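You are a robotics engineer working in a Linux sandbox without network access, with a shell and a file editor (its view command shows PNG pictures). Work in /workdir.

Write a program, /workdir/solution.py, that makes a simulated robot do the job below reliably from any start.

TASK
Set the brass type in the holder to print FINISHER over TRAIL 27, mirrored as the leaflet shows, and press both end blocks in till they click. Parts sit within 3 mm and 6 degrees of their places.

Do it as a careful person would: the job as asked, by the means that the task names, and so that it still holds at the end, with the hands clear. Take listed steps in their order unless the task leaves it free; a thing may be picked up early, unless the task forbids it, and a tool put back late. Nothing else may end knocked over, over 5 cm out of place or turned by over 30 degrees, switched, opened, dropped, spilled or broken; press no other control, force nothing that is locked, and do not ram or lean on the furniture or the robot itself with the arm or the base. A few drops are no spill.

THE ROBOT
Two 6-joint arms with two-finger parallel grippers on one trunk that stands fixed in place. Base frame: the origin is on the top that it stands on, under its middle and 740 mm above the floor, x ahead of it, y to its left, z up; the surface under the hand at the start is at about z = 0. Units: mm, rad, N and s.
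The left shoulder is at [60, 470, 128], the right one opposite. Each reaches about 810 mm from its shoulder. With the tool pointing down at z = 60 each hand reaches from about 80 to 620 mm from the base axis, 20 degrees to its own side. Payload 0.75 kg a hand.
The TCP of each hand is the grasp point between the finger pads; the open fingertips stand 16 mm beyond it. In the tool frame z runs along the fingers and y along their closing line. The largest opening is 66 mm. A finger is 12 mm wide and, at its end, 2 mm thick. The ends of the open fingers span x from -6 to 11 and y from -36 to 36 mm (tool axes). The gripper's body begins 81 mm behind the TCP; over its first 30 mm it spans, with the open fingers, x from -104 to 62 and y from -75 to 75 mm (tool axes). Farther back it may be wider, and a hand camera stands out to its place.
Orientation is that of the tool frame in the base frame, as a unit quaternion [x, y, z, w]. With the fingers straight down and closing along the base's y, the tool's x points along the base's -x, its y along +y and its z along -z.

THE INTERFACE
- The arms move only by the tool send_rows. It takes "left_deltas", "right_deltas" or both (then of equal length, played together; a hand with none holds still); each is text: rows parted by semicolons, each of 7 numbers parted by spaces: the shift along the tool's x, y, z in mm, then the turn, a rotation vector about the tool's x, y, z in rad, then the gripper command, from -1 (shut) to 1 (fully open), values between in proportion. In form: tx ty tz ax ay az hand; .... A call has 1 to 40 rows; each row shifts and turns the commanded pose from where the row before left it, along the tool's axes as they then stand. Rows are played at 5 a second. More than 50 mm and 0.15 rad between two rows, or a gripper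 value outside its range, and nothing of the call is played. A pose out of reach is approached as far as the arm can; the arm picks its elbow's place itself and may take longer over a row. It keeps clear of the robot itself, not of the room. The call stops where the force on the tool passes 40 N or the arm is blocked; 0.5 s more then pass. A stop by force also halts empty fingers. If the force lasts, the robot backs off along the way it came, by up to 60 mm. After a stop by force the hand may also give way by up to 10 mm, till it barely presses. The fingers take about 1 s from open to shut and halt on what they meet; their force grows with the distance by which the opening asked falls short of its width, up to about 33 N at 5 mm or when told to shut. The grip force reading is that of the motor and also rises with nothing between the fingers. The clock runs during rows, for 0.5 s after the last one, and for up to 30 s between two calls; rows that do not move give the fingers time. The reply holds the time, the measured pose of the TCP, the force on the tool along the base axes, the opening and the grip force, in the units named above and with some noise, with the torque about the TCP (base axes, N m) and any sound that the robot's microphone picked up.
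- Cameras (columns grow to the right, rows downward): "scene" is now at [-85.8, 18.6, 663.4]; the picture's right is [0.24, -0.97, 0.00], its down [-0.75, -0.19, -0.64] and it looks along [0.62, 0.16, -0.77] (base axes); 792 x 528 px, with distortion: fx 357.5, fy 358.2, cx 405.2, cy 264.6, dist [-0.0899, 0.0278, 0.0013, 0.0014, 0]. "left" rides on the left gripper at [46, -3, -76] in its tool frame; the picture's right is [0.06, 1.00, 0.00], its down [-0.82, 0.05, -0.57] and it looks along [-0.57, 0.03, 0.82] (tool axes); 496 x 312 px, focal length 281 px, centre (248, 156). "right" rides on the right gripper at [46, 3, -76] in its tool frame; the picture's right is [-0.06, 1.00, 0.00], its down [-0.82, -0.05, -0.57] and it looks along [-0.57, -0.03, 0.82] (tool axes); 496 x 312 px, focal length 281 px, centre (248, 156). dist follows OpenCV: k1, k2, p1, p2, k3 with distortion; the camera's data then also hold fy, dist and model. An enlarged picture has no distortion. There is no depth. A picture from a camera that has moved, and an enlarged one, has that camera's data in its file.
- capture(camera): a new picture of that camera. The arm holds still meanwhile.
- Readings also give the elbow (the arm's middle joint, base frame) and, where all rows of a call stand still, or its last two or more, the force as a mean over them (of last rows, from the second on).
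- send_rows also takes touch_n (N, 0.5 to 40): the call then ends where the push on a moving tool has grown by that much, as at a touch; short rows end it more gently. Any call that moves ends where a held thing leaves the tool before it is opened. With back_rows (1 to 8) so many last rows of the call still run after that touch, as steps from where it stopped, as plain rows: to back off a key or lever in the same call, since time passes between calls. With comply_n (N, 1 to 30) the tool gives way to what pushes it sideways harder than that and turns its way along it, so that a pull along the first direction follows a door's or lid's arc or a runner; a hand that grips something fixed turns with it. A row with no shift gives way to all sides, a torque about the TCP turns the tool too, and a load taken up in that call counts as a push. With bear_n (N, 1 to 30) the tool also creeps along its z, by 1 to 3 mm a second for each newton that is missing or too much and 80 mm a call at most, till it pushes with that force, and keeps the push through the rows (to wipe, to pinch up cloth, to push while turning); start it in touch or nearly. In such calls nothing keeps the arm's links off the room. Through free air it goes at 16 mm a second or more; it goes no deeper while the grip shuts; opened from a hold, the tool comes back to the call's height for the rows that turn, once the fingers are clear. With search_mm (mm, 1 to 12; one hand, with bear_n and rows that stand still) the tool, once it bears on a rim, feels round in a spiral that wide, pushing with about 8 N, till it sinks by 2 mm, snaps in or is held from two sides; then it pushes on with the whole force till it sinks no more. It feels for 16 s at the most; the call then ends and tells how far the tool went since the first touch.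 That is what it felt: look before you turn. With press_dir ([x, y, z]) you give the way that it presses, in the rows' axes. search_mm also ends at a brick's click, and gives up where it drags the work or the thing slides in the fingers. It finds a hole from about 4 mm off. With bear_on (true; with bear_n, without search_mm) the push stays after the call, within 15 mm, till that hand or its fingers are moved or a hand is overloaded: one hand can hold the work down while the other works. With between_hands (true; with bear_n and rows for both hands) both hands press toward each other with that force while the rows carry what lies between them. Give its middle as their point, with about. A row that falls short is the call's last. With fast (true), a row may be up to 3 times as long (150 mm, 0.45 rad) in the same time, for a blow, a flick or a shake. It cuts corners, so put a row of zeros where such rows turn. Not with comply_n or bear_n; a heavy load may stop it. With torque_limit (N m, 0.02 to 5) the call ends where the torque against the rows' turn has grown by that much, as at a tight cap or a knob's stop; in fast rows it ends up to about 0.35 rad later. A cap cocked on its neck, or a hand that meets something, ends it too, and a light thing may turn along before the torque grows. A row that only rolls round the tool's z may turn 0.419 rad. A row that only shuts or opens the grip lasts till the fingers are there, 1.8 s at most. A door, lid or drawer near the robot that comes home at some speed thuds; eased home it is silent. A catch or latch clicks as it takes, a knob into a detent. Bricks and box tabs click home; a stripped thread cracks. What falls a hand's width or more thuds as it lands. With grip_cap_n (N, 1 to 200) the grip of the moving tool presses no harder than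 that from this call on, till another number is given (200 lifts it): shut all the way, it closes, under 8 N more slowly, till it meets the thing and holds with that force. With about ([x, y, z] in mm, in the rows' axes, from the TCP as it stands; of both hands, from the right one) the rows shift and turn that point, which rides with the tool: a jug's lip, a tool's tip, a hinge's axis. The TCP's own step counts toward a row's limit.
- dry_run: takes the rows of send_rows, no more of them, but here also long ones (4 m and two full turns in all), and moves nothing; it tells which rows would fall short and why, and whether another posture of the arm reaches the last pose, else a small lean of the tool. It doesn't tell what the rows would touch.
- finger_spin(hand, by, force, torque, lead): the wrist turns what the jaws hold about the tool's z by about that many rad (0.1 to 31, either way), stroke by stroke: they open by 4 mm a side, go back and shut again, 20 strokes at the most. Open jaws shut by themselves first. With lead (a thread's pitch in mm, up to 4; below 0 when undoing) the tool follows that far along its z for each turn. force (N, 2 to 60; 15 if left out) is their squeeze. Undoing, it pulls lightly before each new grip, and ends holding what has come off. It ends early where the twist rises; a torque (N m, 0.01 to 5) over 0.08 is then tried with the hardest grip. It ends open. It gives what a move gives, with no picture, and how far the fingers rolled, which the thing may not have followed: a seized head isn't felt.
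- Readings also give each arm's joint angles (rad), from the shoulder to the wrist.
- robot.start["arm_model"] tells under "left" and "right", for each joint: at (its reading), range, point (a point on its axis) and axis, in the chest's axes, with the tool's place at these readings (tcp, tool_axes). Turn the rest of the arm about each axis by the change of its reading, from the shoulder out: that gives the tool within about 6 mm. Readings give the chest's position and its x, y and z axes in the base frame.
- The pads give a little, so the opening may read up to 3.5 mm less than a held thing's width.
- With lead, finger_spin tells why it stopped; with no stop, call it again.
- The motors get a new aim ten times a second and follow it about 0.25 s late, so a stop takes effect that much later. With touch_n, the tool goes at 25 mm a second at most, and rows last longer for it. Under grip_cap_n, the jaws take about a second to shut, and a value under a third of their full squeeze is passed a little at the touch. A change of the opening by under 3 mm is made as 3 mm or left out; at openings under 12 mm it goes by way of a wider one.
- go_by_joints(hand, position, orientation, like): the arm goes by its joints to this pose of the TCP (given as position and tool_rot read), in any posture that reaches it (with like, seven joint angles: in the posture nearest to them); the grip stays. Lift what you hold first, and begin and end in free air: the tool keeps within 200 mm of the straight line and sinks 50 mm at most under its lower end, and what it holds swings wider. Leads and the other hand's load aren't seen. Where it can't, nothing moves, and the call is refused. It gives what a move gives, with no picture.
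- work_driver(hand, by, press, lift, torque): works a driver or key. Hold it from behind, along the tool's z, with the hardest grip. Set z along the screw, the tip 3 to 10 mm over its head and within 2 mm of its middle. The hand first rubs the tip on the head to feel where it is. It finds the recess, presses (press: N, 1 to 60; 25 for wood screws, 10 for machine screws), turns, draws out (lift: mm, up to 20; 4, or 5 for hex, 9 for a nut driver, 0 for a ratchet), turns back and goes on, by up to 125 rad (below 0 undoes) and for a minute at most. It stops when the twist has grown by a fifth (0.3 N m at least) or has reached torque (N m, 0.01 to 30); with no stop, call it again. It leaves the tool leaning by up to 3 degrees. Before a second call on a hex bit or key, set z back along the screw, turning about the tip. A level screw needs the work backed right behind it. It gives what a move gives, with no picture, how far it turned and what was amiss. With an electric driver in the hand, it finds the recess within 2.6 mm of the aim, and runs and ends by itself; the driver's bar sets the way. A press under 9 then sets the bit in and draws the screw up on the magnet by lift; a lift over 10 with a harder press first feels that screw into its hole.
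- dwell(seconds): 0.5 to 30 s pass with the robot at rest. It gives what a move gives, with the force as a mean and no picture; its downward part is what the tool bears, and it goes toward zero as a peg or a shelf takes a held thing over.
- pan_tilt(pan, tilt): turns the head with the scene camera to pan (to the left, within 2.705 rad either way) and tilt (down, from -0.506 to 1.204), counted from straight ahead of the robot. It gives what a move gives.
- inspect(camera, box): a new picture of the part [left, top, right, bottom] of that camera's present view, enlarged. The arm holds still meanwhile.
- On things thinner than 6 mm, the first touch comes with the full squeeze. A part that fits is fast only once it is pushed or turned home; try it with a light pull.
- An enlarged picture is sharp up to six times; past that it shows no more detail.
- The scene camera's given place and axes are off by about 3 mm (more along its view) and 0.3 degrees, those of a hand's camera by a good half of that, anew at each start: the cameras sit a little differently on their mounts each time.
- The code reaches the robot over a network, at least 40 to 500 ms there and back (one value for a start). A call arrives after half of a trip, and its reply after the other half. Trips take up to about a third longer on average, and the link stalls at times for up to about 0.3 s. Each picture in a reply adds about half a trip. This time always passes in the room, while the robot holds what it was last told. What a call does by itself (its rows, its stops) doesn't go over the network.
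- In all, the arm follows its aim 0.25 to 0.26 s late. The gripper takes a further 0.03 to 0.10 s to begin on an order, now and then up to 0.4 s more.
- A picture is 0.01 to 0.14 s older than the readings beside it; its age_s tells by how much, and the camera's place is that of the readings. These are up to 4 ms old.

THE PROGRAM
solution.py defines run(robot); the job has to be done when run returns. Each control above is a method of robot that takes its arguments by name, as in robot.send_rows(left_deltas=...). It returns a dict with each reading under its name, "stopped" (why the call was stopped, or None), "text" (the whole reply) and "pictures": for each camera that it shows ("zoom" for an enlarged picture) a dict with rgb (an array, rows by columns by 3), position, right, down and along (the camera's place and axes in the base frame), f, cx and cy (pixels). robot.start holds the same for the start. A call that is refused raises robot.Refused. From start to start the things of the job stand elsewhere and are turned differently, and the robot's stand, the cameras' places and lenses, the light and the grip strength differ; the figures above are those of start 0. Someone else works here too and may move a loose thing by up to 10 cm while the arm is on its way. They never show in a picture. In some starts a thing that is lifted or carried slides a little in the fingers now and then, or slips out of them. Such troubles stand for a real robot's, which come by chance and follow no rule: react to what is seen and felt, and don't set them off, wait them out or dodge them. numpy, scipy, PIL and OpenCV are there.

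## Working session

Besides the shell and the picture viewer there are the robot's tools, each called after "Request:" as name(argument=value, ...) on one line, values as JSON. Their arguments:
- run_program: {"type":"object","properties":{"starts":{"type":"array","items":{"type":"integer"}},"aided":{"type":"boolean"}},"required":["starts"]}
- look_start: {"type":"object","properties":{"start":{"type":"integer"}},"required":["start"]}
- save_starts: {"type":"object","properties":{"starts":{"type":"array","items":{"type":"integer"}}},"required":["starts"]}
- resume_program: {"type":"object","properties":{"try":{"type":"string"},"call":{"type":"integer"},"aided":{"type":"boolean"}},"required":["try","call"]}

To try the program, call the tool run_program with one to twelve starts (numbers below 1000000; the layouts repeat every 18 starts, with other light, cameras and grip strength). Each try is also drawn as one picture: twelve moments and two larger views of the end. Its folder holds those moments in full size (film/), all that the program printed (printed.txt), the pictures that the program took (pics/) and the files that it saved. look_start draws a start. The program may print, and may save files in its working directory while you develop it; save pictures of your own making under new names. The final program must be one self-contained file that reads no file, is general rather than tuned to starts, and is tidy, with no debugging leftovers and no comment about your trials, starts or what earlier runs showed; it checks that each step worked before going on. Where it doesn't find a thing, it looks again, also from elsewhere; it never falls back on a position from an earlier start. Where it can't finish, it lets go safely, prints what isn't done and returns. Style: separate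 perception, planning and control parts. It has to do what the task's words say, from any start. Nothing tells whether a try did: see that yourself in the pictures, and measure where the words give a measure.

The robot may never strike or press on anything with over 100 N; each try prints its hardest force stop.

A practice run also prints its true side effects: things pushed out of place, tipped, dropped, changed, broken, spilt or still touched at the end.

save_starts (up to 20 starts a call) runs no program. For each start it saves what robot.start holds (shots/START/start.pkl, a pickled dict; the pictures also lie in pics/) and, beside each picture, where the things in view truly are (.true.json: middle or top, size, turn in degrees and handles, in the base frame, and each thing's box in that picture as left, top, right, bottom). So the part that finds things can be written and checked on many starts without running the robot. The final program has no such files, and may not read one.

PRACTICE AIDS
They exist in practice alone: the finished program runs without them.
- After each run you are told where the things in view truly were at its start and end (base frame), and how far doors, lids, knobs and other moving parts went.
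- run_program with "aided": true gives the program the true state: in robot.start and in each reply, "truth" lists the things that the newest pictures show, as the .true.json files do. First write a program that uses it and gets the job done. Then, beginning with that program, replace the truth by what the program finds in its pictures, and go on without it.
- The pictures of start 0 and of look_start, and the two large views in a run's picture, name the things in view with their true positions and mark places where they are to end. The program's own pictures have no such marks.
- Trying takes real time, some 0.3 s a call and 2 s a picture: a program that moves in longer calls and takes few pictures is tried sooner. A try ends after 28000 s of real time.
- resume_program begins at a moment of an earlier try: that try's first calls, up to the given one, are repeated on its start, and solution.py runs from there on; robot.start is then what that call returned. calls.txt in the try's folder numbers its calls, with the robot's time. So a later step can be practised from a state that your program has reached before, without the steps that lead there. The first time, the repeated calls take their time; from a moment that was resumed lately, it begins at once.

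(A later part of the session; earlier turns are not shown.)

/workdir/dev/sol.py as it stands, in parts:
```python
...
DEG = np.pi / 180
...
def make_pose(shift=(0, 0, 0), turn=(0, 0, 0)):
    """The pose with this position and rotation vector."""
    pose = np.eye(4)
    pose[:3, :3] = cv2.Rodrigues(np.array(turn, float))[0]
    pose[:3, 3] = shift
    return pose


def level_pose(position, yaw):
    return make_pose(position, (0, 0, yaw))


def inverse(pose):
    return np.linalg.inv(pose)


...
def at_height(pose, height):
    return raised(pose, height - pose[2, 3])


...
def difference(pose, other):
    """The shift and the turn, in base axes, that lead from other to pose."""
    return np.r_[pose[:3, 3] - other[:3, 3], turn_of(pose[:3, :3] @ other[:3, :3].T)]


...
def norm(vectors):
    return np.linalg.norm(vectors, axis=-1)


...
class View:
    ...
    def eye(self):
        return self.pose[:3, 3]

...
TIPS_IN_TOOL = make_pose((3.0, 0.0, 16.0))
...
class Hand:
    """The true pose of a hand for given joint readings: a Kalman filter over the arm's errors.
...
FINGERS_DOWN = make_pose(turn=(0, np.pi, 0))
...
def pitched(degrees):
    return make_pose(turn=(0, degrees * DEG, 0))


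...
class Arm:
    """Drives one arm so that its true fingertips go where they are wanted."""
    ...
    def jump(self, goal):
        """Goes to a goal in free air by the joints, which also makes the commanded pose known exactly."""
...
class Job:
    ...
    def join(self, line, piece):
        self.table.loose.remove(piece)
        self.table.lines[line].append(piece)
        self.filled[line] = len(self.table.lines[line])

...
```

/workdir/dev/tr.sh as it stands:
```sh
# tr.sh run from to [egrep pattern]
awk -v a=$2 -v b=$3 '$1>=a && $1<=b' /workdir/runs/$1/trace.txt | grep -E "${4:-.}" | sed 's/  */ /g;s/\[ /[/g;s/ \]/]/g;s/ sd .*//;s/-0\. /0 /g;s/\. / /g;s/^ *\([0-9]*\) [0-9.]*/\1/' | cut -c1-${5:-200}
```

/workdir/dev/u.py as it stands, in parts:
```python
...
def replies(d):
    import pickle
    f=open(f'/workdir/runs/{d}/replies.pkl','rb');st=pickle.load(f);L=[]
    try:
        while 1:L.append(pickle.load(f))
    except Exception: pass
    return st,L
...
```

Request:
run_program(starts=[3,4,6,7,8,16])

```text
start 3: the program ran to its end; ended at 1660 s after 1060 calls; force stops 0; side effects: none; picture: runs/021_start3/film.png
truly, at the start (base frame, mm): letter f type middle [472.0, -35.0, 18.0], turned -112.0 degrees; letter i type middle [369.0, 432.0, 18.0], turned -66.0 degrees; letter n type middle [342.0, 370.0, 18.0], turned -66.0 degrees; letter i type middle [409.0, -58.0, 18.0], turned -112.0 degrees; letter s type middle [502.0, -95.0, 18.0], turned -112.0 degrees; letter h type middle [433.0, 411.0, 18.0], turned -66.0 degrees; letter e type middle [439.0, -118.0, 18.0], turned -112.0 degrees; letter r type middle [406.0, 350.0, 18.0], turned -66.0 degrees; letter t type middle [360.0, 329.0, 18.0], turned -66.0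 degrees; letter r type middle [519.0, -53.0, 18.0], turned -112.0 degrees; letter a type middle [414.0, 452.0, 18.0], turned -66.0 degrees; letter i type middle [392.0, -99.0, 18.0], turned -112.0 degrees; letter l type middle [387.0, 391.0, 18.0], turned -66.0 degrees; blank space type middle [455.0, -76.0, 17.0], turned -112.0 degrees; figure two type middle [451.0, 370.0, 18.0], turned -66.0 degrees; figure seven type middle [426.0, -16.0, 18.0], turned -112.0 degrees
truly, at the end (base frame, mm): letter f type middle [407.0, 107.0, 34.0], turned -90.0 degrees; letter i type middle [407.0, 152.0, 34.0], turned -90.0 degrees; letter n type middle [407.0, 137.0, 34.0], turned -90.0 degrees; letter i type middle [407.0, 122.0, 34.0], turned -90.0 degrees; letter s type middle [407.0, 167.0, 34.0], turned 90.0 degrees; letter h type middle [407.0, 182.0, 34.0], turned -90.0 degrees; letter e type middle [407.0, 197.0, 34.0], turned -90.0 degrees; letter r type middle [407.0, 214.0, 34.0], turned -90.0 degrees; letter t type middle [353.0, 107.0, 34.0], turned -90.0 degrees; letter r type middle [353.0, 122.0, 34.0], turned -90.0 degrees; letter a type middle [353.0, 137.0, 34.0], turned -90.0 degrees; letter i type middle [353.0, 152.0, 34.0], turned -90.0 degrees; letter l type middle [353.0, 167.0, 34.0], turned -90.0 degrees; blank space type middle [353.0, 182.0, 33.0], turned -90.0 degrees; figure two type middle [353.0, 197.0, 34.0], turned -90.0 degrees; figure seven type middle [353.0, 212.0, 34.0], turned -90.0 degrees
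Both lines are set and both end blocks h

start 4: the program ran to its end; ended at 1207 s after 767 calls; force stops 0; side effects: none; picture: runs/021_start4/film.png
truly, at the start (base frame, mm): letter f type middle [341.0, 4.0, 18.0], turned -88.0 degrees; letter i type middle [263.0, 446.0, 18.0], turned -84.0 degrees; letter n type middle [218.0, 396.0, 18.0], turned -84.0 degrees; letter i type middle [292.0, -43.0, 18.0], turned -88.0 degrees; letter s type middle [392.0, -40.0, 18.0], turned -88.0 degrees; letter h type middle [318.0, 407.0, 18.0], turned -84.0 degrees; letter e type middle [343.0, -86.0, 18.0], turned -88.0 degrees; letter r type middle [273.0, 357.0, 18.0], turned -84.0 degrees; letter t type middle [223.0, 351.0, 18.0], turned -84.0 degrees; letter r type middle [391.0, 5.0, 18.0], turned -88.0 degrees; letter a type middle [313.0, 452.0, 18.0], turned -84.0 degrees; letter i type middle [293.0, -88.0, 18.0], turned -88.0 degrees; letter l type middle [268.0, 402.0, 18.0], turned -84.0 degrees; blank space type middle [342.0, -41.0, 17.0], turned -88.0 degrees; figure two type middle [323.0, 363.0, 18.0], turned -84.0 degrees; figure seven type middle [291.0, 2.0, 18.0], turned -88.0 degrees
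truly, at the end (base frame, mm): letter f type middle [407.0, 107.0, 34.0], turned -90.0 degrees; letter i type middle [353.0, 152.0, 34.0], turned -90.0 degrees; letter n type middle [407.0, 137.0, 34.0], turned -90.0 degrees; letter i type middle [407.0, 122.0, 34.0], turned -90.0 degrees; letter s type middle [407.0, 167.0, 34.0], turned -90.0 degrees; letter h type middle [407.0, 182.0, 34.0], turned -90.0 degrees; letter e type middle [407.0, 197.0, 34.0], turned -90.0 degrees; letter r type middle [407.0, 212.0, 34.0], turned -90.0 degrees; letter t type middle [353.0, 107.0, 34.0], turned -90.0 degrees; letter r type middle [353.0, 122.0, 34.0], turned -90.0 degrees; letter a type middle [353.0, 137.0, 34.0], turned -90.0 degrees; letter i type middle [407.0, 152.0, 34.0], turned -90.0 degrees; letter l type middle [353.0, 167.0, 34.0], turned -90.0 degrees; blank space type middle [353.0, 182.0, 33.0], turned -90.0 degrees; figure two type middle [353.0, 197.0, 34.0], turned -90.0 degrees; figure seven type middle [353.0, 212.0, 34.0], turned -90.0 degrees
Both lines are set and both end blocks h

start 6: the program ran to its end; ended at 1941 s after 1265 calls; force stops 0; side effects: none; picture: runs/021_start6/film.png
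truly, at the start (base frame, mm): letter f type middle [365.0, -34.0, 18.0], turned -82.0 degrees; letter i type middle [273.0, 452.0, 18.0], turned -91.0 degrees; letter n type middle [222.0, 408.0, 18.0], turned -91.0 degrees; letter i type middle [322.0, -86.0, 18.0], turned -82.0 degrees; letter s type middle [421.0, -72.0, 18.0], turned -82.0 degrees; letter h type middle [322.0, 406.0, 18.0], turned -91.0 degrees; letter e type middle [378.0, -124.0, 18.0], turned -82.0 degrees; letter r type middle [272.0, 362.0, 18.0], turned -91.0 degrees; letter t type middle [222.0, 363.0, 18.0], turned -91.0 degrees; letter r type middle [415.0, -28.0, 18.0], turned -82.0 degrees; letter a type middle [323.0, 451.0, 18.0], turned -91.0 degrees; letter i type middle [328.0, -131.0, 18.0], turned -82.0 degrees; letter l type middle [272.0, 407.0, 18.0], turned -91.0 degrees; blank space type middle [372.0, -79.0, 17.0], turned -82.0 degrees; figure two type middle [322.0, 361.0, 18.0], turned -91.0 degrees; figure seven type middle [316.0, -41.0, 18.0], turned -82.0 degrees
truly, at the end (base frame, mm): letter f type middle [407.0, 107.0, 34.0], turned -90.0 degrees; letter i type middle [353.0, 152.0, 34.0], turned -90.0 degrees; letter n type middle [407.0, 137.0, 34.0], turned -90.0 degrees; letter i type middle [407.0, 122.0, 34.0], turned -90.0 degrees; letter s type middle [407.0, 167.0, 34.0], turned -90.0 degrees; letter h type middle [407.0, 182.0, 34.0], turned -90.0 degrees; letter e type middle [407.0, 197.0, 34.0], turned -90.0 degrees; letter r type middle [407.0, 212.0, 34.0], turned -90.0 degrees; letter t type middle [353.0, 107.0, 34.0], turned -90.0 degrees; letter r type middle [353.0, 122.0, 34.0], turned -90.0 degrees; letter a type middle [353.0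, 137.0, 34.0], turned -90.0 degrees; letter i type middle [407.0, 152.0, 34.0], turned -90.0 degrees; letter l type middle [353.0, 167.0, 34.0], turned -90.0 degrees; blank space type middle [353.0, 182.0, 33.0], turned -90.0 degrees; figure two type middle [353.0, 197.0, 34.0], turned -90.0 degrees; figure seven type middle [353.0, 212.0, 34.0], turned -90.0 degrees
Both lines are set and both end blocks h

start 7: the program ran to its end; ended at 2481 s after 1494 calls; force stops 1, the hardest at 78 N; side effects: none; picture: runs/021_start7/film.png
truly, at the start (base frame, mm): letter f type middle [203.0, -120.0, 18.0], turned -93.0 degrees; letter i type middle [338.0, 376.0, 18.0], turned -116.0 degrees; letter n type middle [273.0, 358.0, 18.0], turned -116.0 degrees; letter i type middle [152.0, -163.0, 18.0], turned -93.0 degrees; letter s type middle [251.0, -167.0, 18.0], turned -93.0 degrees; letter h type middle [363.0, 313.0, 18.0], turned -116.0 degrees; letter e type middle [199.0, -210.0, 18.0], turned -93.0 degrees; letter r type middle [298.0, 295.0, 18.0], turned -116.0 degrees; letter t type middle [253.0, 317.0, 18.0], turned -116.0 degrees; letter r type middle [253.0, -123.0, 18.0], turned -93.0 degrees; letter a type middle [383.0, 354.0, 18.0], turned -116.0 degrees; letter i type middle [149.0, -208.0, 18.0], turned -93.0 degrees; letter l type middle [318.0, 335.0, 18.0], turned -116.0 degrees; blank space type middle [201.0, -165.0, 17.0], turned -93.0 degrees; figure two type middle [343.0, 273.0, 18.0], turned -116.0 degrees; figure seven type middle [154.0, -118.0, 18.0], turned -93.0 degrees
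truly, at the end (base frame, mm): letter f type middle [307.0, 7.0, 34.0], turned -90.0 degrees; letter i type middle [253.0, 52.0, 34.0], turned -90.0 degrees; letter n type middle [307.0, 37.0, 34.0], turned -90.0 degrees; letter i type middle [307.0, 22.0, 34.0], turned -90.0 degrees; letter s type middle [307.0, 67.0, 34.0], turned -90.0 degrees; letter h type middle [307.0, 82.0, 34.0], turned -90.0 degrees; letter e type middle [307.0, 97.0, 34.0], turned -91.0 degrees; letter r type middle [307.0, 113.0, 34.0], turned -90.0 degrees; letter t type middle [253.0, 7.0, 34.0], turned -90.0 degrees; letter r type middle [253.0, 22.0, 34.0], turned -90.0 degrees; letter a type middle [253.0, 37.0, 34.0], turned -90.0 degrees; letter i type middle [307.0, 52.0, 34.0], turned -90.0 degrees; letter l type middle [253.0, 67.0, 34.0], turned -90.0 degrees; blank space type middle [253.0, 82.0, 33.0], turned -90.0 degrees; figure two type middle [253.0, 97.0, 34.0], turned -90.0 degrees; figure seven type middle [253.0, 112.0, 34.0], turned -90.0 degrees
Both lines are set and both end blocks h

start 8: the program ran to its end; ended at 1411 s after 900 calls; force stops 0; side effects: none; picture: runs/021_start8/film.png
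truly, at the start (base frame, mm): letter f type middle [282.0, -14.0, 18.0], turned -109.0 degrees; letter i type middle [289.0, 480.0, 18.0], turned -79.0 degrees; letter n type middle [249.0, 426.0, 18.0], turned -79.0 degrees; letter i type middle [220.0, -40.0, 18.0], turned -109.0 degrees; letter s type middle [315.0, -73.0, 18.0], turned -109.0 degrees; letter h type middle [347.0, 445.0, 18.0], turned -79.0 degrees; letter e type middle [253.0, -99.0, 18.0], turned -109.0 degrees; letter r type middle [306.0, 391.0, 18.0], turned -79.0 degrees; letter t type middle [257.0, 382.0, 18.0], turned -79.0 degrees; letter r type middle [330.0, -30.0, 18.0], turned -109.0 degrees; letter a type middle [338.0, 489.0, 18.0], turned -79.0 degrees; letter i type middle [206.0, -83.0, 18.0], turned -109.0 degrees; letter l type middle [298.0, 436.0, 18.0], turned -79.0 degrees; blank space type middle [268.0, -56.0, 17.0], turned -109.0 degrees; figure two type middle [355.0, 401.0, 18.0], turned -79.0 degrees; figure seven type middle [235.0, 2.0, 18.0], turned -109.0 degrees
truly, at the end (base frame, mm): letter f type middle [307.0, 107.0, 34.0], turned -90.0 degrees; letter i type middle [253.0, 152.0, 34.0], turned -90.0 degrees; letter n type middle [307.0, 137.0, 34.0], turned -90.0 degrees; letter i type middle [307.0, 122.0, 34.0], turned -90.0 degrees; letter s type middle [307.0, 167.0, 34.0], turned -90.0 degrees; letter h type middle [307.0, 182.0, 34.0], turned -90.0 degrees; letter e type middle [307.0, 197.0, 34.0], turned -90.0 degrees; letter r type middle [307.0, 213.0, 34.0], turned -90.0 degrees; letter t type middle [253.0, 107.0, 34.0], turned -90.0 degrees; letter r type middle [253.0, 122.0, 34.0], turned -90.0 degrees; letter a type middle [253.0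, 137.0, 34.0], turned -90.0 degrees; letter i type middle [307.0, 152.0, 34.0], turned -90.0 degrees; letter l type middle [253.0, 167.0, 34.0], turned -90.0 degrees; blank space type middle [253.0, 182.0, 33.0], turned -90.0 degrees; figure two type middle [253.0, 197.0, 34.0], turned -90.0 degrees; figure seven type middle [253.0, 212.0, 34.0], turned -90.0 degrees
Both lines are set and both end blocks h

start 16: the program ran to its end; ended at 1645 s after 933 calls; force stops 1, the hardest at 52 N; side effects: none; picture: runs/021_start16/film.png
truly, at the start (base frame, mm): letter f type middle [141.0, -179.0, 18.0], turned -110.0 degrees; letter i type middle [210.0, 292.0, 18.0], turned -85.0 degrees; letter n type middle [164.0, 243.0, 18.0], turned -85.0 degrees; letter i type middle [78.0, -204.0, 18.0], turned -110.0 degrees; letter s type middle [172.0, -238.0, 18.0], turned -110.0 degrees; letter h type middle [263.0, 251.0, 18.0], turned -85.0 degrees; letter e type middle [110.0, -263.0, 18.0], turned -110.0 degrees; letter r type middle [217.0, 202.0, 18.0], turned -85.0 degrees; letter t type middle [167.0, 198.0, 18.0], turned -85.0 degrees; letter r type middle [188.0, -196.0, 18.0], turned -110.0 degrees; letter a type middle [259.0, 296.0, 18.0], turned -85.0 degrees; letter i type middle [63.0, -246.0, 18.0], turned -110.0 degrees; letter l type middle [213.0, 247.0, 18.0], turned -85.0 degrees; blank space type middle [125.0, -221.0, 17.0], turned -110.0 degrees; figure two type middle [267.0, 206.0, 18.0], turned -85.0 degrees; figure seven type middle [94.0, -162.0, 18.0], turned -110.0 degrees
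truly, at the end (base frame, mm): letter f type middle [257.0, -43.0, 34.0], turned -90.0 degrees; letter i type middle [136.0, -23.0, 12.0], turned -45.0 degrees; letter n type middle [334.0, -4.0, 12.0], turned -90.0 degrees; letter i type middle [257.0, -28.0, 34.0], turned -90.0 degrees; letter s type middle [216.0, 416.0, 8.0], turned 82.0 degrees; letter h type middle [263.0, 251.0, 18.0], turned -85.0 degrees; letter e type middle [110.0, -263.0, 18.0], turned -110.0 degrees; letter r type middle [217.0, 202.0, 18.0], turned -85.0 degrees; letter t type middle [167.0, 198.0, 18.0], turned -85.0 degrees; letter r type middle [188.0, -196.0, 18.0], turned -110.0 degrees; letter a type middle [259.0, 296.0, 18.0], turned -85.0 degrees; letter i type middle [63.0, -247.0, 18.0], turned -110.0 degrees; letter l type middle [213.0, 247.0, 18.0], turned -85.0 degrees; blank space type middle [125.0, -221.0, 17.0], turned -110.0 degrees; figure two type middle [267.0, 206.0, 18.0], turned -85.0 degrees; figure seven type middle [94.0, -162.0, 18.0], turned -110.0 degrees
Not done: "NISHER" of the line "FINISHER
```

```bash
cd /workdir/dev && python3 ev.py 021_start16 | cut -c1-220
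```

```text
rF>140,-20,0 p0/-0; 
90 slip I: 115:st I@140,-45,10 lI>set p-0/0; 
128 slip I: 152:v5 1.20 ?@218,-135,6 u1,0,0 l?>140,96,3 p-42/30; 191:st I@140,96,10 lI>set p-0/0; 
200 slip I: 224:st I@147,91,10 lI>set p-0/0; 
255 slip N: 278:st N@171,236,16 lN>set p-0/0; 
352 slip S: 376:v5 0.86 ?@238,2,33 u0,-0.9,0.5 r?>340,40,0 p-31/30; 
380 a piece is not where it was: 402:v5 0.86 ?@238,2,33 u0,-0.9,0.5 r?>340,40,0 p31/-30; 
418 slip ?: 441:v5 0.99 ?@235,-14,34 u0.8,0.5,0.4 l?>220,430,8 p-26/-0; 
461 slip ?: 487:v5 0.93 ?@234,11,31 u-0.9,0,-0.4 l?>220,430,8 p6/-20; 531:v5 1.08 ?@221,420,6 u1,0,0 lI>140,100,0 p-0/-0; 
534 the I is not where it was: 560:v5 1.07 ?@221,419,7 u1,0,0 rI>140,-20,0 p-0/-0; 613:v5 1.10 ?@221,420,6 u-1,0,0 lN>140,100,0 p-0/-0; 
616 the N is not where it was: 644:v5 1.11 ?@221,420,6 u-1,0,-0.1 rN>340,-0,0 p-0/-0; 694:v5 1.09 ?@221,420,7 u-1,0,-0.1 l?>140,124,3 p-43/30; 
699 something is in the left hand's way: 729:v5 1.06 ?@221,420,7 u-1,0,-0.1 l?>120,130,8 p4/-0; 
732 a piece is not where it was: 759:v5 1.01 ?@221,420,6 u-1,0,-0.1 l?>130,120,8 p1/-0; 
762 a piece is not where it was: 790:v5 0.99 ?@221,421,7 u-1,0,-0.1 l?>150,120,8 p-1/-0; 
793 a piece is not where it was: 818:v5 0.97 ?@222,420,6 u-1,0,-0.1 l?>140,110,8 p-4/-0; 
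820 a piece is not where it was: 846:v5 0.99 ?@221,421,7 u-1,0,0 l?>240,410,8 p-7/-10; 
857 something is in the left hand's way: 883:v5 0.74 ?@221,421,7 u1,0,-0.1 l?>140,110,8 p7/10; 
892 something is in the left hand's way: 920:v5 0.77 ?@221,421,8 u1,0,-0.1 l?>130,120,8 p-9/-10; 
929 something is in the left hand's way:
```

```bash
cd /workdir/dev && python3 ev.py 021_start3 | cut -c1-220; grep -n "TEXT" ../runs/021_start7/trace.txt | grep -i force | cut -c1-300
```

```text
rF>220,-0,0 p20/20; 
30 slip F: 48:v3 1.02 ?@283,-9,10 u0,1,0 l?>284,60,3 p-42/30; 
56 a piece is not where it was: 72:v3 0.97 ?@283,-9,10 u0,-1,0 r?>224,-0,3 p-42/30; 113:v4 0.35 143:st F@221,-0,10 lF>set p-0/0; 
197 slip I: 222:v5 1.00 ?@334,50,8 u0,1,0 l?>210,40,10 p0/-0; 262:v4 0.94 ?@220,40,8 u0,-1,0 l?>276,60,3 p39/-30; 303:st I@277,60,10 lI>set p0/0; 
368 the I is not where it was: 392:st I@179,-45,10 lI>set p-0/0; 
453 slip S: 481:v4 0.95 ?@228,37,8 u0,-1,0 l?>276,60,3 p-40/30; 525:st S@280,60,10 lS>set p-0/0; 
583 slip E: 601:st E@434,-119,16 rE>200,-0,0 p0/-0; 
799 slip _: 816:v3 1.01 _@457,-81,16 u0,0,1 r_>200,-0,0 p10/10; 
913 slip 7: 939:v5 0.99 ?@223,2,7 u0,-1,0 l?>276,60,3 p-39/30; 981:st 7@279,59,10 l7>set p0/0;
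1006:1018 1688.7 TEXT send_rows stopped in row 4 (left hand): the force on the tool passed its limit at 78 N (the readings are from after the stop); the commanded pose is now the measured one []
```

```bash
cd /workdir/dev && sh tr.sh 021_start7 985 1030 '.' 170; echo; sh tr.sh 021_start3 445 545 'STANDING|TAKE|FALLEN|DROP|SETB|confirm ' 200
```

```text
995 SURVEY [282.3 68.] leaf [553.6 -2.9 119.2] trays 2 bare 285 strays [] 9 '2'(344,271,-116) 'I'(340,373,-117) 'L'(320,333,-117) '5'(295,396,-116) 'P'(250,-214,-93) ' '(
996 glide l [98.3 253.3 160.] miss [0.4 1 0.3 -0.1 0.1 -0.1] F11
997 loc n174 s0.99 [-0.6 0 0.3 0 0 -0.1]
997 CIRCLE left [205.8 175 14.]
998 glide l [272.1 152.6 78.] miss [-0.9 -0.1 0.1 0 0 0.] F15
999 loc n206 s0.72 [-0.3 -0.5 0.5 0.1 0.2 0.1]
1001 glide l [228.3 241.3 78.] miss [0 0.3 0.5 0.1 0.2 -0.3] F14
1002 loc n235 s0.99 [-0.2 0.6 0.4 -0.1 0.1 -0.1]
1004 glide l [139.5 197.5 78.] miss [1.4 0.4 0.4 0.2 0.2 -0.1] F12
1005 loc n253 s0.91 [0.2 0.1 -0.2 -0.1 0 0.1]
1007 glide l [183.4 108.7 78.] miss [-0.4 0.2 1.4 0.2 -0.1 -0.] F14
1008 loc n192 s0.96 [-0.3 0 0.5 -0.1 0 -0.1]
1009 FALLEN 4 1.04 (None, [209.4, 176.3, 5.6], [-1.0, -0.01, 0.02])
1009 TAKE left None [209.4 176.3 5.6] up [1 0 0.] -> [180 156.4 2.6] up [0.3 0 0.9] pitch 39/-30 36.0 
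1011 glide l [184.9 220 68.] miss [2.1 1.2 -2.2 -0.2 0.8 0.1] F12
1012 loc n31 s1.00 [-0.2 0.2 -0.1 0 0 -0.]
1012 confirm_fallen [-0.5 0 0.]
1014 TEXT send_rows None ['left hand out of reach, approached as far as the arm can: row 11 (row 11: joint 4 at its end (1 is at the shoulder); short by 3.0 mm and 0.122 
1014 glide l [203.3 186.4 20.] miss [-7.2 -0.6 -2.2 -1.6 -2.1 10.6] F9
1015 TEXT send_rows None ["left hand out of reach, approached as far as the arm can: row 3 (row 3: the arm can't take that pose from this posture; short by 7.0 mm and 0.0
1015 glide l [203.3 186.4 20.] miss [-8.3 -4.2 -1.7 -1.7 -2.5 20.2] F3
1016 glide l [203.3 186.4 20.] miss [8.2 -1.8 -4.1 -0.4 0.6 20.3] F9
1016 SETBACK something is in the left hand's way
1017 TEXT send_rows None ['left hand out of reach, approached as far as the arm can: row 1 (row 1: joint 6 at its end (1 is at the shoulder); short by 5.0 mm and 0.052 ra
1017 glide l [191.1 212.3 68.] miss [-0.2 2.4 51.4 -0.4 0.2 3.4] F9
1018 TEXT send_rows stopped in row 4 (left hand): the force on the tool passed its limit at 78 N (the readings are from after the stop); the commanded pose is now the mea
1018 glide l [204.4 183.4 68.] miss [-16.4 10.2 60.8 -0.4 1.7 1.8] F3
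1019 glide l [204.4 183.4 68.] miss [6.1 0.8 -3.1 -0.1 1.1 0.8] F12
1020 glide l [300 400 200.] miss [-0.6 -0.7 -1 0.6 -0.1 0.3] F14
1021 glide l [300.1 540 200.] miss [-1.4 -1.1 0.3 0.7 -0.3 0.2] F13
1022 jump l [-0.7 0.3 0.8 0.1 0.1 -0.1]
1024 LINE [8, 2] F0.99? I0.99? N0.98? I0.98? S0.98? H0.98? E0.98? R0.97? T0.97? R0.95?

451 DROP 'S' 4 18
453 SETBACK the S has slipped out of the fingers
481 FALLEN 4 0.95 (None, [227.5, 37.3, 7.8], [-0.01, -1.0, 0.01])
481 TAKE left None [227.5 37.3 7.8] up [0 -1 0.] -> [276.4 60 3.4] up [0 -0.3 0.9] pitch -40/30 31.0 
525 STANDING S [280 60 10.5] 92
525 TAKE left 'S' [280 60 10.5] up [0 0 1.] -> [409.7 162.4 20.] up [0 0 1.] pitch -0/0 36.0 final
527 confirm 'S' [0.3 1.2 -0.9 0 0 0.4] s0.95 l0.86
530 confirm 'S' [0 0.1 -0.7 0 0 -0.4] s0.93 l0.76
```

```bash
cd /workdir/dev && sh tr.sh 021_start16 340 700 'STANDING|TAKE|FALLEN|DROP|SETB|LINE|TEXT|PLAN' 200; sh tr.sh 021_start16 694 735 '.' 170
```

```text
342 TAKE left 'S' [141.2 -79.7 10.5] up [0 0 1.] -> [262.9 19.4 20.] up [0 0 1.] pitch -10/-10 36.0 final
350 DROP 'S' 9 13
352 SETBACK the S has slipped out of the fingers
358 LINE [4, 0] F0.99? I0.98? N0.98? I0.98?
376 FALLEN 5 0.86 (None, [237.5, 1.7, 33.0], [-0.01, -0.87, 0.49])
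378 TAKE right None [237.5 1.7 33.] up [0 -0.9 0.5] -> [340 40 0.] up [0 0 1.] pitch -31/30 31.0 
380 SETBACK a piece is not where it was
384 LINE [4, 0] F0.99? I0.98? N0.98? I0.98?
402 FALLEN 5 0.86 (None, [237.5, 1.7, 33.0], [0.0, -0.87, 0.49])
404 TAKE right None [237.5 1.7 33.] up [0 -0.9 0.5] -> [340 40 0.] up [0 0 1.] pitch 31/-30 31.0 
418 TEXT send_rows stopped in row 5 (right hand): the held thing left the tool; the commanded pose is now the measured one []
418 SETBACK the right arm was stopped in row 5 (right hand): the held thing left the tool
424 LINE [2, 0] F0.99? I0.98? N0.98? I0.98?
441 FALLEN 5 0.99 (None, [235.2, -14.3, 34.4], [0.78, 0.45, 0.44])
444 TAKE left None [235.2 -14.3 34.4] up [-0.8 -0.4 0.4] -> [220 430.5 7.5] up [-1 0 0.] pitch -26/-0 28.0 
461 TEXT send_rows stopped in row 8 (left hand): the held thing left the tool; the commanded pose is now the measured one []
461 SETBACK the left arm was stopped in row 8 (left hand): the held thing left the tool
467 LINE [2, 0] F0.99? I0.98? N0.98? I0.98?
487 FALLEN 5 0.93 (None, [234.5, 10.9, 30.9], [-0.9, -0.0, -0.44])
487 TAKE left None [234.5 10.9 30.9] up [-0.9 0 -0.4] -> [220 430.5 7.5] up [-1 0 0.] pitch 6/-20 36.0 
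510 LINE [2, 0] F0.99? I0.98? N0.98? I0.98?
521 TEXT send_rows None ["left hand out of reach, approached as far as the arm can: row 14 (row 14: the arm would meet the robot's body; short by 4.0 mm and 0.07 rad)"]
525 TEXT send_rows None ["left hand out of reach, approached as far as the arm can: row 6 (row 6: the arm would meet the robot's body; short by 8.0 mm and 0.035 rad)"]
531 FALLEN 5 1.08 (None, [221.4, 419.7, 6.5], [1.0, -0.01, -0.02])
531 TAKE left 'I' [263.6 8.8 30.5] up [0 0 1.] -> [140 100 0.] up [0 0 1.] pitch -0/-0 36.0 
534 SETBACK the I is not where it was
535 TEXT send_rows None ["left hand out of reach, approached as far as the arm can: row 2 (row 2: the arm would meet the robot's body; short by 13.0 mm and 0.035 rad)"]
536 TEXT send_rows None ["left hand out of reach, approached as far as the arm can: row 1 (row 1: the arm would meet the robot's body; short by 13.0 mm and 0.14 rad)"]
540 LINE [2, 0] F0.99? I0.98? N0.98? I0.98?
550 TEXT send_rows None ["left hand out of reach, approached as far as the arm can: row 14 (row 14: the arm would meet the robot's body; short by 7.0 mm and 0.122 rad)"]
554 TEXT send_rows None ["left hand out of reach, approached as far as the arm can: row 6 (row 6: the arm would meet the robot's body; short by 8.0 mm and 0.052 rad)"]
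560 FALLEN 5 1.07 (None, [221.3, 419.4, 6.6], [1.0, 0.0, -0.04])
562 TAKE right 'I' [263.6 8.8 30.5] up [0 0 1.] -> [140 -20 0.] up [0 0 1.] pitch -0/-0 36.0 
592 LINE [2, 0] F0.99? I0.98? N0.97? I0.08!
603 TEXT send_rows None ["left hand out of reach, approached as far as the arm can: row 14 (row 14: the arm would meet the robot's body; short by 7.0 mm and 0.122 rad)"]
607 TEXT send_rows None ["left hand out of reach, approached as far as the arm can: row 6 (row 6: the arm would meet the robot's body; short by 9.0 mm and 0.052 rad)"]
613 FALLEN 5 1.10 (None, [221.3, 420.0, 6.5], [-1.0, 0.01, -0.04])
613 TAKE left 'N' [263.5 -6.6 30.5] up [0 0 1.] -> [140 100 0.] up [0 0 1.] pitch -0/-0 36.0 
614 TEXT send_rows None ["left hand out of reach, approached as far as the arm can: row 36 (row 36: the arm would meet the robot's body; short by 7.0 mm and 0.07 rad)"]
616 SETBACK the N is not where it was
617 TEXT send_rows None ["left hand out of reach, approached as far as the arm can: row 2 (row 2: the arm would meet the robot's body; short by 39.0 mm and 0.035 rad)"]
618 TEXT send_rows None ["left hand out of reach, approached as far as the arm can: row 1 (row 1: the arm would meet the robot's body; short by 16.0 mm and 0.14 rad)"]
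619 TEXT send_rows None ["left hand out of reach, approached as far as the arm can: row 2 (row 2: the arm would meet the robot's body; short by 4.0 mm and 0.017 rad)"]
622 LINE [2, 0] F0.99? I0.98? N0.98? I0.08!
634 TEXT send_rows None ["left hand out of reach, approached as far as the arm can: row 13 (row 13: the arm would meet the robot's body; short by 6.0 mm and 0.105 rad)"]
638 TEXT send_rows None ["left hand out of reach, approached as far as the arm can: row 6 (row 6: the arm would meet the robot's body; short by 11.0 mm and 0.087 rad)"]
644 FALLEN 5 1.11 (None, [221.4, 419.8, 6.5], [-1.0, 0.0, -0.06])
646 TAKE right 'N' [263.5 -6.6 30.5] up [0 0 1.] -> [340 0 0.] up [0 0 1.] pitch -0/-0 36.0 
672 LINE [2, 0] F0.99? I0.98? N0.04! I0.01!
684 TEXT send_rows None ["left hand out of reach, approached as far as the arm can: row 13 (row 13: the arm would meet the robot's body; short by 5.0 mm and 0.087 rad)"]
688 TEXT send_rows None ["left hand out of reach, approached as far as the arm can: row 6 (row 6: the arm would meet the robot's body; short by 11.0 mm and 0.087 rad)"]
694 FALLEN 5 1.09 (None, [221.3, 419.8, 6.6], [-1.0, -0.0, -0.06])
694 TAKE left None [221.3 419.8 6.6] up [-1 0 -0.1] -> [140 123.6 2.6] up [-0.3 0 0.9] pitch -43/30 36.0 
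699 SETBACK something is in the left hand's way
694 FALLEN 5 1.09 (None, [221.3, 419.8, 6.6], [-1.0, -0.0, -0.06])
694 TAKE left None [221.3 419.8 6.6] up [-1 0 -0.1] -> [140 123.6 2.6] up [-0.3 0 0.9] pitch -43/30 36.0 
695 glide l [221.7 362.1 68.] miss [22 17.4 -28.8 28.1 -0.4 27.5] F5
696 loc n30 s0.73 [-0.7 -0.2 -0.9 0 0.2 -0.]
696 confirm_fallen [-1 -0.5 0.]
697 glide l [220.4 406.7 20.] miss [32.4 -11.2 -32.6 27.5 0.7 27.6] F10
698 glide l [220.4 406.7 20.] miss [29.2 -11.9 -35.8 27.3 -0.3 27.] F9
699 glide l [220.4 406.7 20.] miss [29.7 -11.9 -36.8 27.3 -0.5 27.] F10
699 SETBACK something is in the left hand's way
700 glide l [207.1 328.8 68.] miss [19.4 14.6 -33 28.5 0.9 28.6] F10
701 glide l [225 400 200.] miss [-2.6 -39.2 -6.1 0.5 -0.6 39.9] F12
702 glide l [300 540.1 200.] miss [-77.8 -130.1 1.8 0.8 0.2 40.1] F14
703 jump l [-3.2 0.3 5.9 0.4 1.2 0.6]
705 confirm 'N' None s0.12 l-0.03
705 confirm 'I' None s0.00 l-0.00
705 LINE [2, 0] F0.99? I0.98? N0.04! I0.01!
714 SURVEY [235.8 22.2] leaf [447 111.4 119.2] trays 2 bare 211 strays [(None, 221, 418, 14)] 17 '2'(272,208,-85) 'H'(268,253,-85) 'A'(264,298,-85) 'R'(222,204,-85) 'L'(2
714 CIRCLE left [221.4 418.5 14.]
715 glide l [283.6 450.6 78.] miss [-2.4 -2.6 1.4 0.3 -0.4 -0.4] F7
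716 loc n26 s1.00 [0.2 -0.4 0 -0.1 0 0.2]
718 TEXT send_rows None ["left hand out of reach, approached as far as the arm can: row 12 (row 12: the arm would meet the robot's body; short by 8.0 mm and 0.14 rad)"]
718 glide l [189.3 480.7 78.] miss [-14.9 15.9 -0.7 1 0.3 25.1] F11
719 loc n56 s1.00 [0.2 -0.6 0 -0.1 0 0.1]
721 glide l [225 400 78.7] miss [24.9 -8.2 1.2 -0.1 0.7 26.1] F8
722 TEXT send_rows None ["left hand out of reach, approached as far as the arm can: row 6 (row 6: the arm would meet the robot's body; short by 10.0 mm and 0.105 rad)"]
722 glide l [159.1 386.4 78.] miss [-10.7 -2.6 -3.7 -0.7 0.6 43.5] F11
723 loc n71 s0.92 [0.5 -0.8 -0.4 -0.1 -0.1 -0.1]
725 glide l [225 400 82.1] miss [-14.2 -53.8 -1.2 0 0.4 44.5] F10
727 glide l [253.4 356.3 78.] miss [33.9 62.4 2.4 -1.1 -0.7 42.] F7
728 loc n85 s0.69 [0.2 0.4 -0.4 0.1 0 0.]
729 FALLEN 5 1.06 (None, [221.3, 420.2, 6.6], [-1.0, 0.02, -0.07])
729 TAKE left None [221.3 420.2 6.6] up [-1 0 -0.1] -> [120 130.5 7.5] up [-1 0 0.] pitch 4/-0 36.0 
730 glide l [225 400 76.] miss [-46.9 -0.4 -5.2 -1.8 -0.7 44.] F12
731 glide l [220.1 416 68.] miss [-48.2 10.9 -9.6 -2.5 -1.2 42.1] F7
732 loc n70 s1.00 [0.5 -1.4 -0.3 -0.1 -0.2 0.2]
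732 confirm_fallen None
732 SETBACK a piece is not where it was
733 glide l [300 540.1 200.] miss [-69.8 -145.2 2.3 0.9 2.7 41.8] F13
734 jump l [-1.2 -0.7 5.7 0.4 1.6 0.4]
```

```bash
cd /workdir/dev && grep -h "out of reach" ../runs/0*/trace.txt | sed -E 's/.*\(row [0-9]+: //; s/;.*//' | sort | uniq -c; grep -c "out of reach" ../runs/0*/trace.txt | grep -v ':0'; python3 - <<'E'
import pickle,numpy as np
def load(r):
    f=open(f'/workdir/runs/{r}/replies.pkl','rb');st=pickle.load(f);L=[]
    while True:
        try:L.append(pickle.load(f))
        except EOFError:break
    return st,L
st,L=load('021_start7')
print(st['arm_model']['left']['range'])
for i in (1012,1013,1014,1016):
    k,kw,c=L[i];print(i+1,k,c['left_joint angles'],c['stopped'],[l for l in c['text'].split('\n') if 'reach' in l]);
print([k for k in L[1013][2]])
st,L=load('021_start16')
for i in (520,524,717):
    k,kw,c=L[i];print(i+1,k,c['left_joint angles'],c['left_position'],c['stopped'],[l for l in c['text'].split('\n') if 'reach' in l]);
print(st['arm_model']['left']['point'])
E
cat replay.py ed.py
```

```text
      1 joint 4 at its end (1 is at the shoulder)
     13 joint 6 at its end (1 is at the shoulder)
      4 the arm can't take that pose from this posture
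     56 the arm would meet the robot's body
../runs/019_start15/trace.txt:15
../runs/021_start16/trace.txt:54
../runs/021_start7/trace.txt:5
[[-3.05433, 3.05433], [-1.81514, 1.22173], [0.0, 0.0], [0.03491, 3.10669], [-3.05433, 3.05433], [-1.8326, 2.19911], [-3.05433, 3.05433]]
1013 send_rows [1.079, -0.246, 0.0, 2.712, 1.649, 0.021, 0.052] None []
1014 send_rows [1.101, -0.178, 0.0, 2.704, 2.967, 0.051, -0.056] None ['left hand out of reach, approached as far as the arm can: row 11 (row 11: joint 4 at its end (1 is at the shoulder); short by 3.0 mm and 0.122 rad)']
1015 send_rows [1.08, -0.176, 0.0, 2.698, 2.325, 0.044, 0.401] None ["left hand out of reach, approached as far as the arm can: row 3 (row 3: the arm can't take that pose from this posture; short by 7.0 mm and 0.052 rad)"]
1017 send_rows [1.11, -0.188, 0.0, 2.691, 0.119, -0.031, 2.569] None ['left hand out of reach, approached as far as the arm can: row 1 (row 1: joint 6 at its end (1 is at the shoulder); short by 5.0 mm and 0.052 rad)']
['stopped', 'text', 't', 'left_position', 'left_tool_rot', 'left_contact_force', 'left_torque', 'left_width', 'left_grasp_force', 'left_joint angles', 'left_elbow', 'left hand out of reach, approached as far as the arm can', 'right_position', 'right_tool_rot', 'right_contact_force', 'right_torque', 'right_width', 'right_grasp_force', 'right_joint angles', 'right_elbow', "left joints allow a turn about the tool's z of", 'chest position', 'chest axes', 'head pan, tilt', 'pictures']
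521 send_rows [0.0, -0.646, 0.0, 2.585, 0.016, 1.216, -1.393] [204.5, 466.8, 95.9] None ["left hand out of reach, approached as far as the arm can: row 14 (row 14: the arm would meet the robot's body; short by 4.0 mm and 0.07 rad)"]
525 send_rows [0.604, -0.641, 0.0, 2.574, 0.021, 1.222, 0.62] [178.2, 383.6, 98.1] None ["left hand out of reach, approached as far as the arm can: row 6 (row 6: the arm would meet the robot's body; short by 8.0 mm and 0.035 rad)"]
718 send_rows [0.012, -0.621, 0.0, 2.576, 0.012, 1.222, -1.506] [205.2, 465.6, 95.0] None ["left hand out of reach, approached as far as the arm can: row 12 (row 12: the arm would meet the robot's body; short by 8.0 mm and 0.14 rad)"]
[[60.0, 470.0, -48.0], [60.0, 470.0, 0.0], [60.0, 470.0, 0.0], [123.7, 416.9, 294.4], [277.2, 288.7, 293.0], [354.0, 224.6, 292.4], [353.1, 225.3, 187.6]]
import sys,u,cv2,pickle,wrap
class End(BaseException): pass
class R:
    class Refused(Exception): pass
    def __init__(s,d,stop=10**9):
        s.start,s.L=u.replies(d);s.P=u.picfiles(d);s.i=0;s.stop=stop
    def __getattr__(s,k):
        def call(**kw):
            if s.i>=len(s.L) or wrap.S.n>=s.stop: raise End()
            k2,kw2,r=s.L[s.i];s.i+=1
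            if k2!=k: print('diverged',s.i,k,k2);raise End()
            if isinstance(r,str): raise s.Refused(r)
            wrap.S.n+=1;r=dict(r);r['pictures']={n:dict(p,rgb=cv2.imread(s.P[wrap.S.n])[...,::-1]) for n,p in r['pictures'].items()} if wrap.S.n in s.P else {}
            return r
        return call
def replay(d,stop=10**9):
    wrap.S.n=0;wrap.S.data=[]
    try: wrap.main(R(d,stop),rec=False)
    except End: pass
    return wrap.S.job
if __name__=='__main__':
    for d in sys.argv[1:]: replay(d);pickle.dump(wrap.S.data,open(f'/workdir/runs/{d}/data.pkl','wb'))
import glob
def F(n): return glob.glob('/workdir/src/%s_*.py'%n)[0]
def sub(n,*pairs):
    p=F(n);s=open(p).read()
    for a,b in zip(pairs[::2],pairs[1::2]):
        assert s.count(a)==1,(p,a,s.count(a));s=s.replace(a,b)
    open(p,'w').write(s)
def block(n,a,b,new):
    p=F(n);s=open(p).read();i=s.index(a);j=s.index(b,i+1) if b else len(s);open(p,'w').write(s[:i]+new+s[j:])
```

```bash
cd /workdir && cat > solution.py <<'E'
import sys; sys.path.insert(0,'/workdir/dev')
from sol import *
import pickle
def run(robot):
    arm=Arm(robot,'left');sh=arm.chain.shoulder
    arm.jump(make_pose((380,400,200))@FINGERS_DOWN)
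    out=[]
    def probe(tag,poses):
        c=arm.commanded;rows=[]
        for p in poses:
            p=p@inverse(TIPS_IN_TOOL);s=difference(inverse(c)@p,np.eye(4));c=p
            rows.append(' '.join('%.5f'%v for v in (*s,1)))
        try: r=robot.dry_run(left_deltas=';'.join(rows));t=r['text']
        except robot.Refused as e: t='REFUSED '+str(e)
        out.append((tag,poses,t))
        if len(out)<3: print(t[:600],list(r))
    for phi,z,yaw,pitch in itertools.product((-80,-30,30),(8,68,160),(0,45,90,135,-90,-135),(-40,-20,0,20,40)):
        probe(('sh',phi,z,yaw,pitch),[at_height(level_pose(sh,phi*DEG)@make_pose((r,0,0),(0,0,yaw*DEG))@FINGERS_DOWN@pitched(pitch),z) for r in range(380,60,-8)])
    for phi,z,yaw,pitch in itertools.product((0,60),(8,68),(0,45,90,135,-45,-90,-135),(-30,0,30)):
        probe(('pole',phi,z,yaw,pitch),[level_pose((r*np.cos(phi*DEG),r*np.sin(phi*DEG),z),(yaw-70)*DEG)@FINGERS_DOWN@pitched(pitch) for r in range(280,50,-6)])
    pickle.dump(out,open('probe.pkl','wb'))
E
```

```text
(no output)
```

Request:
run_program(starts=[16])

```text
start 16: the program ran to its end; ended at 35 s after 355 calls; force stops 0; side effects: none; picture: runs/022_start16/film.png
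truly, at the start (base frame, mm): letter f type middle [141.0, -179.0, 18.0], turned -110.0 degrees; letter i type middle [210.0, 292.0, 18.0], turned -85.0 degrees; letter n type middle [164.0, 243.0, 18.0], turned -85.0 degrees; letter i type middle [78.0, -204.0, 18.0], turned -110.0 degrees; letter s type middle [172.0, -238.0, 18.0], turned -110.0 degrees; letter h type middle [263.0, 251.0, 18.0], turned -85.0 degrees; letter e type middle [110.0, -263.0, 18.0], turned -110.0 degrees; letter r type middle [217.0, 202.0, 18.0], turned -85.0 degrees; letter t type middle [167.0, 198.0, 18.0], turned -85.0 degrees; letter r type middle [188.0, -196.0, 18.0], turned -110.0 degrees; letter a type middle [259.0, 296.0, 18.0], turned -85.0 degrees; letter i type middle [63.0, -246.0, 18.0], turned -110.0 degrees; letter l type middle [213.0, 247.0, 18.0], turned -85.0 degrees; blank space type middle [125.0, -221.0, 17.0], turned -110.0 degrees; figure two type middle [267.0, 206.0, 18.0], turned -85.0 degrees; figure seven type middle [94.0, -162.0, 18.0], turned -110.0 degrees
truly, at the end (base frame, mm): letter f type middle [141.0, -179.0, 18.0], turned -110.0 degrees; letter i type middle [210.0, 292.0, 18.0], turned -85.0 degrees; letter n type middle [164.0, 243.0, 18.0], turned -85.0 degrees; letter i type middle [78.0, -204.0, 18.0], turned -110.0 degrees; letter s type middle [172.0, -238.0, 18.0], turned -110.0 degrees; letter h type middle [263.0, 251.0, 18.0], turned -85.0 degrees; letter e type middle [110.0, -263.0, 18.0], turned -110.0 degrees; letter r type middle [217.0, 202.0, 18.0], turned -85.0 degrees; letter t type middle [167.0, 198.0, 18.0], turned -85.0 degrees; letter r type middle [188.0, -196.0, 18.0], turned -110.0 degrees; letter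 a type middle [259.0, 296.0, 18.0], turned -85.0 degrees; letter i type middle [63.0, -246.0, 18.0], turned -110.0 degrees; letter l type middle [213.0, 247.0, 18.0], turned -85.0 degrees; blank space type middle [125.0, -221.0, 17.0], turned -110.0 degrees; figure two type middle [267.0, 206.0, 18.0], turned -85.0 degrees; figure seven type middle [94.0, -162.0, 18.0], turned -110.0 degrees
left hand would fall short: row 23, 24, 25, 26, 27, 28, 29, 30, 31, 32, 33, 34, 35, 36, 37, 38, 39, 40 (row 23: the arm would meet the robot's body; short by 11.0 mm and 0.0 rad; no clear posture reaches the last pose from here) ['stopped', 'text', 'left hand would fall short', 'pictures']
left hand would fall short: row 25, 26, 27, 28, 29, 30, 31, 32, 33, 34, 35, 36, 37, 38, 39, 40 (row 25: the arm would meet the robot's body; short by 7.0 mm and 0.0 rad; no clear posture reaches the last pose from here) ['stopped', 'text', 'left hand would fall short', 'pictures']
```

```bash
cd /workdir/dev && cat > pr.py <<'E'
import pickle,re,u,collections
from sol import *
out=pickle.load(open('/workdir/runs/022_start16/probe.pkl','rb'))
st,_=u.replies('021_start16');hand=Hand(st,'left')
def first(t):
    m=re.search(r'\(row (\d+): ([^;]*);',t)
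    return (int(m[1])-1,m[2]) if m else (None,t[:20])
if __name__=='__main__':
  T=collections.defaultdict(list)
  for tag,poses,t in out:
    i,why=first(t)
    c=hand.chain.shoulder if tag[0]=='sh' else np.zeros(3)
    T[tag[:4]].append('  - ' if i is None else '%3.0f%s'%(norm((poses[i][:3,3]-c)[:2]),'b' if 'body' in why else why[6] if 'joint' in why else 'p' if 'posture' in why else '?'))
  R=collections.defaultdict(list)
  for k,v in T.items(): R[k[:3]].append('%d: '%k[3]+' '.join(v))
  for k,v in R.items(): print(k,' | '.join(v))
  print(collections.Counter(first(t)[1] for _,_,t in out))
E
python3 pr.py
```

```text
('sh', -80, 8) 0: 204b 188b 124b 100b  92b | 45: 212b 172b 156b 140b 124b | 90: 172b 172b 164b 156b 172b | 135: 132b 148b 164b 196b 212b | -90: 172b 156b 164b 172b 380b | -135: 3806 3806 3806 3806 3806
('sh', -80, 68) 0: 164b 116b 108b 108b 108b | 45: 164b 140b 132b 132b 124b | 90: 148b 148b 140b 140b 148b | 135: 132b 132b 140b 148b 172b | -90: 148b 140b 140b 148b 156b | -135: 3806 3806 3806 3806 3806
('sh', -80, 160) 0: 100b   -    -    -  3805 | 45: 108b  76b   -    -    -  | 90:  76b   -    -    -   84b | 135:   -    -    -   76b 116b | -90:  76b   -    -    -   76b | -135: 3806 3806 3806 3806 3806
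('sh', -30, 8) 0: 220b 204b 124b 108b  92b | 45: 220b 188b 164b 140b 124b | 90: 172b 172b 172b 172b 164b | 135: 132b 148b 172b 188b 228b | -90: 164b 172b 172b 172b 164b | -135: 124b 140b 172b 196b 228b
('sh', -30, 68) 0: 164b 116b 116b 108b 108b | 45: 164b 148b 140b 140b 132b | 90: 156b 156b 148b 156b 156b | 135: 140b 140b 148b 156b 188b | -90: 156b 156b 156b 156b 156b | -135: 132b 132b 148b 156b 172b
('sh', -30, 160) 0: 100b   -    -    -    -  | 45: 108b  76b   -    -    -  | 90:  76b   -    -    -   76b | 135:   -    -    -   76b 116b | -90:  76b   -    -    -   76b | -135:   -    -    -   76b 116b
('sh', 30, 8) 0: 380p 204b 124b 100b  92b | 45: 220b 188b 172b 140b 124b | 90: 164b 172b 172b 172b 164b | 135: 132b 148b 172b 196b 228b | -90: 172b 172b 172b 172b 172b | -135: 132b 148b 172b 196b 228b
('sh', 30, 68) 0: 164b 116b 108b 108b 108b | 45: 164b 156b 148b 140b 140b | 90: 156b 156b 156b 156b 156b | 135: 140b 140b 148b 156b 180b | -90: 156b 156b 156b 156b 156b | -135: 140b 140b 148b 156b 180b
('sh', 30, 160) 0: 100b   -    -    -    -  | 45: 108b  76b   -    -    -  | 90:  76b   -    -    -   84b | 135:   -    -    -   76b 116b | -90:  76b   -    -    -   76b | -135:   -    -    -   76b 116b
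('pole', 0, 8) 0: 112b 100b 280? | 45: 112b  70b 2802 | 90: 112b  70b   -  | 135: 118b 100b  82b | -45:  88b 100b 118b | -90:   -  106b 166b | -135: 2806 2806 2806
('pole', 0, 68) 0:  82b  76b 280? | 45:  82b   -  2805 | 90:  82b   -    -  | 135:  82b  70b  58b | -45:  64b  70b 2805 | -90:   -   88b 112b | -135: 2806 2806 2806
('pole', 60, 8) 0:  70b 100b 130b | 45: 100b 100b 100b | 90: 124b  82b  64b | 135: 130b  76b   -  | -45:   -  124b 196b | -90:  70b  88b 136b | -135: 2806 2806 2806
('pole', 60, 68) 0:  52b  76b 100b | 45:  82b  76b  70b | 90:  94b  52b   -  | 135: 106b   -    -  | -45:   -  100b 178b | -90:   -   82b 106b | -135: 2806 2806 2806
Counter({"the arm would meet the robot's body": 254, 'every row is in reac': 66, 'joint 6 at its end (1 is at the shoulder)': 27, 'joint 5 at its end (1 is at the shoulder)': 3, 'the arm would meet the other arm': 2, "the arm can't take that pose from this posture": 1, 'joint 2 at its end (1 is at the shoulder)': 1})
```

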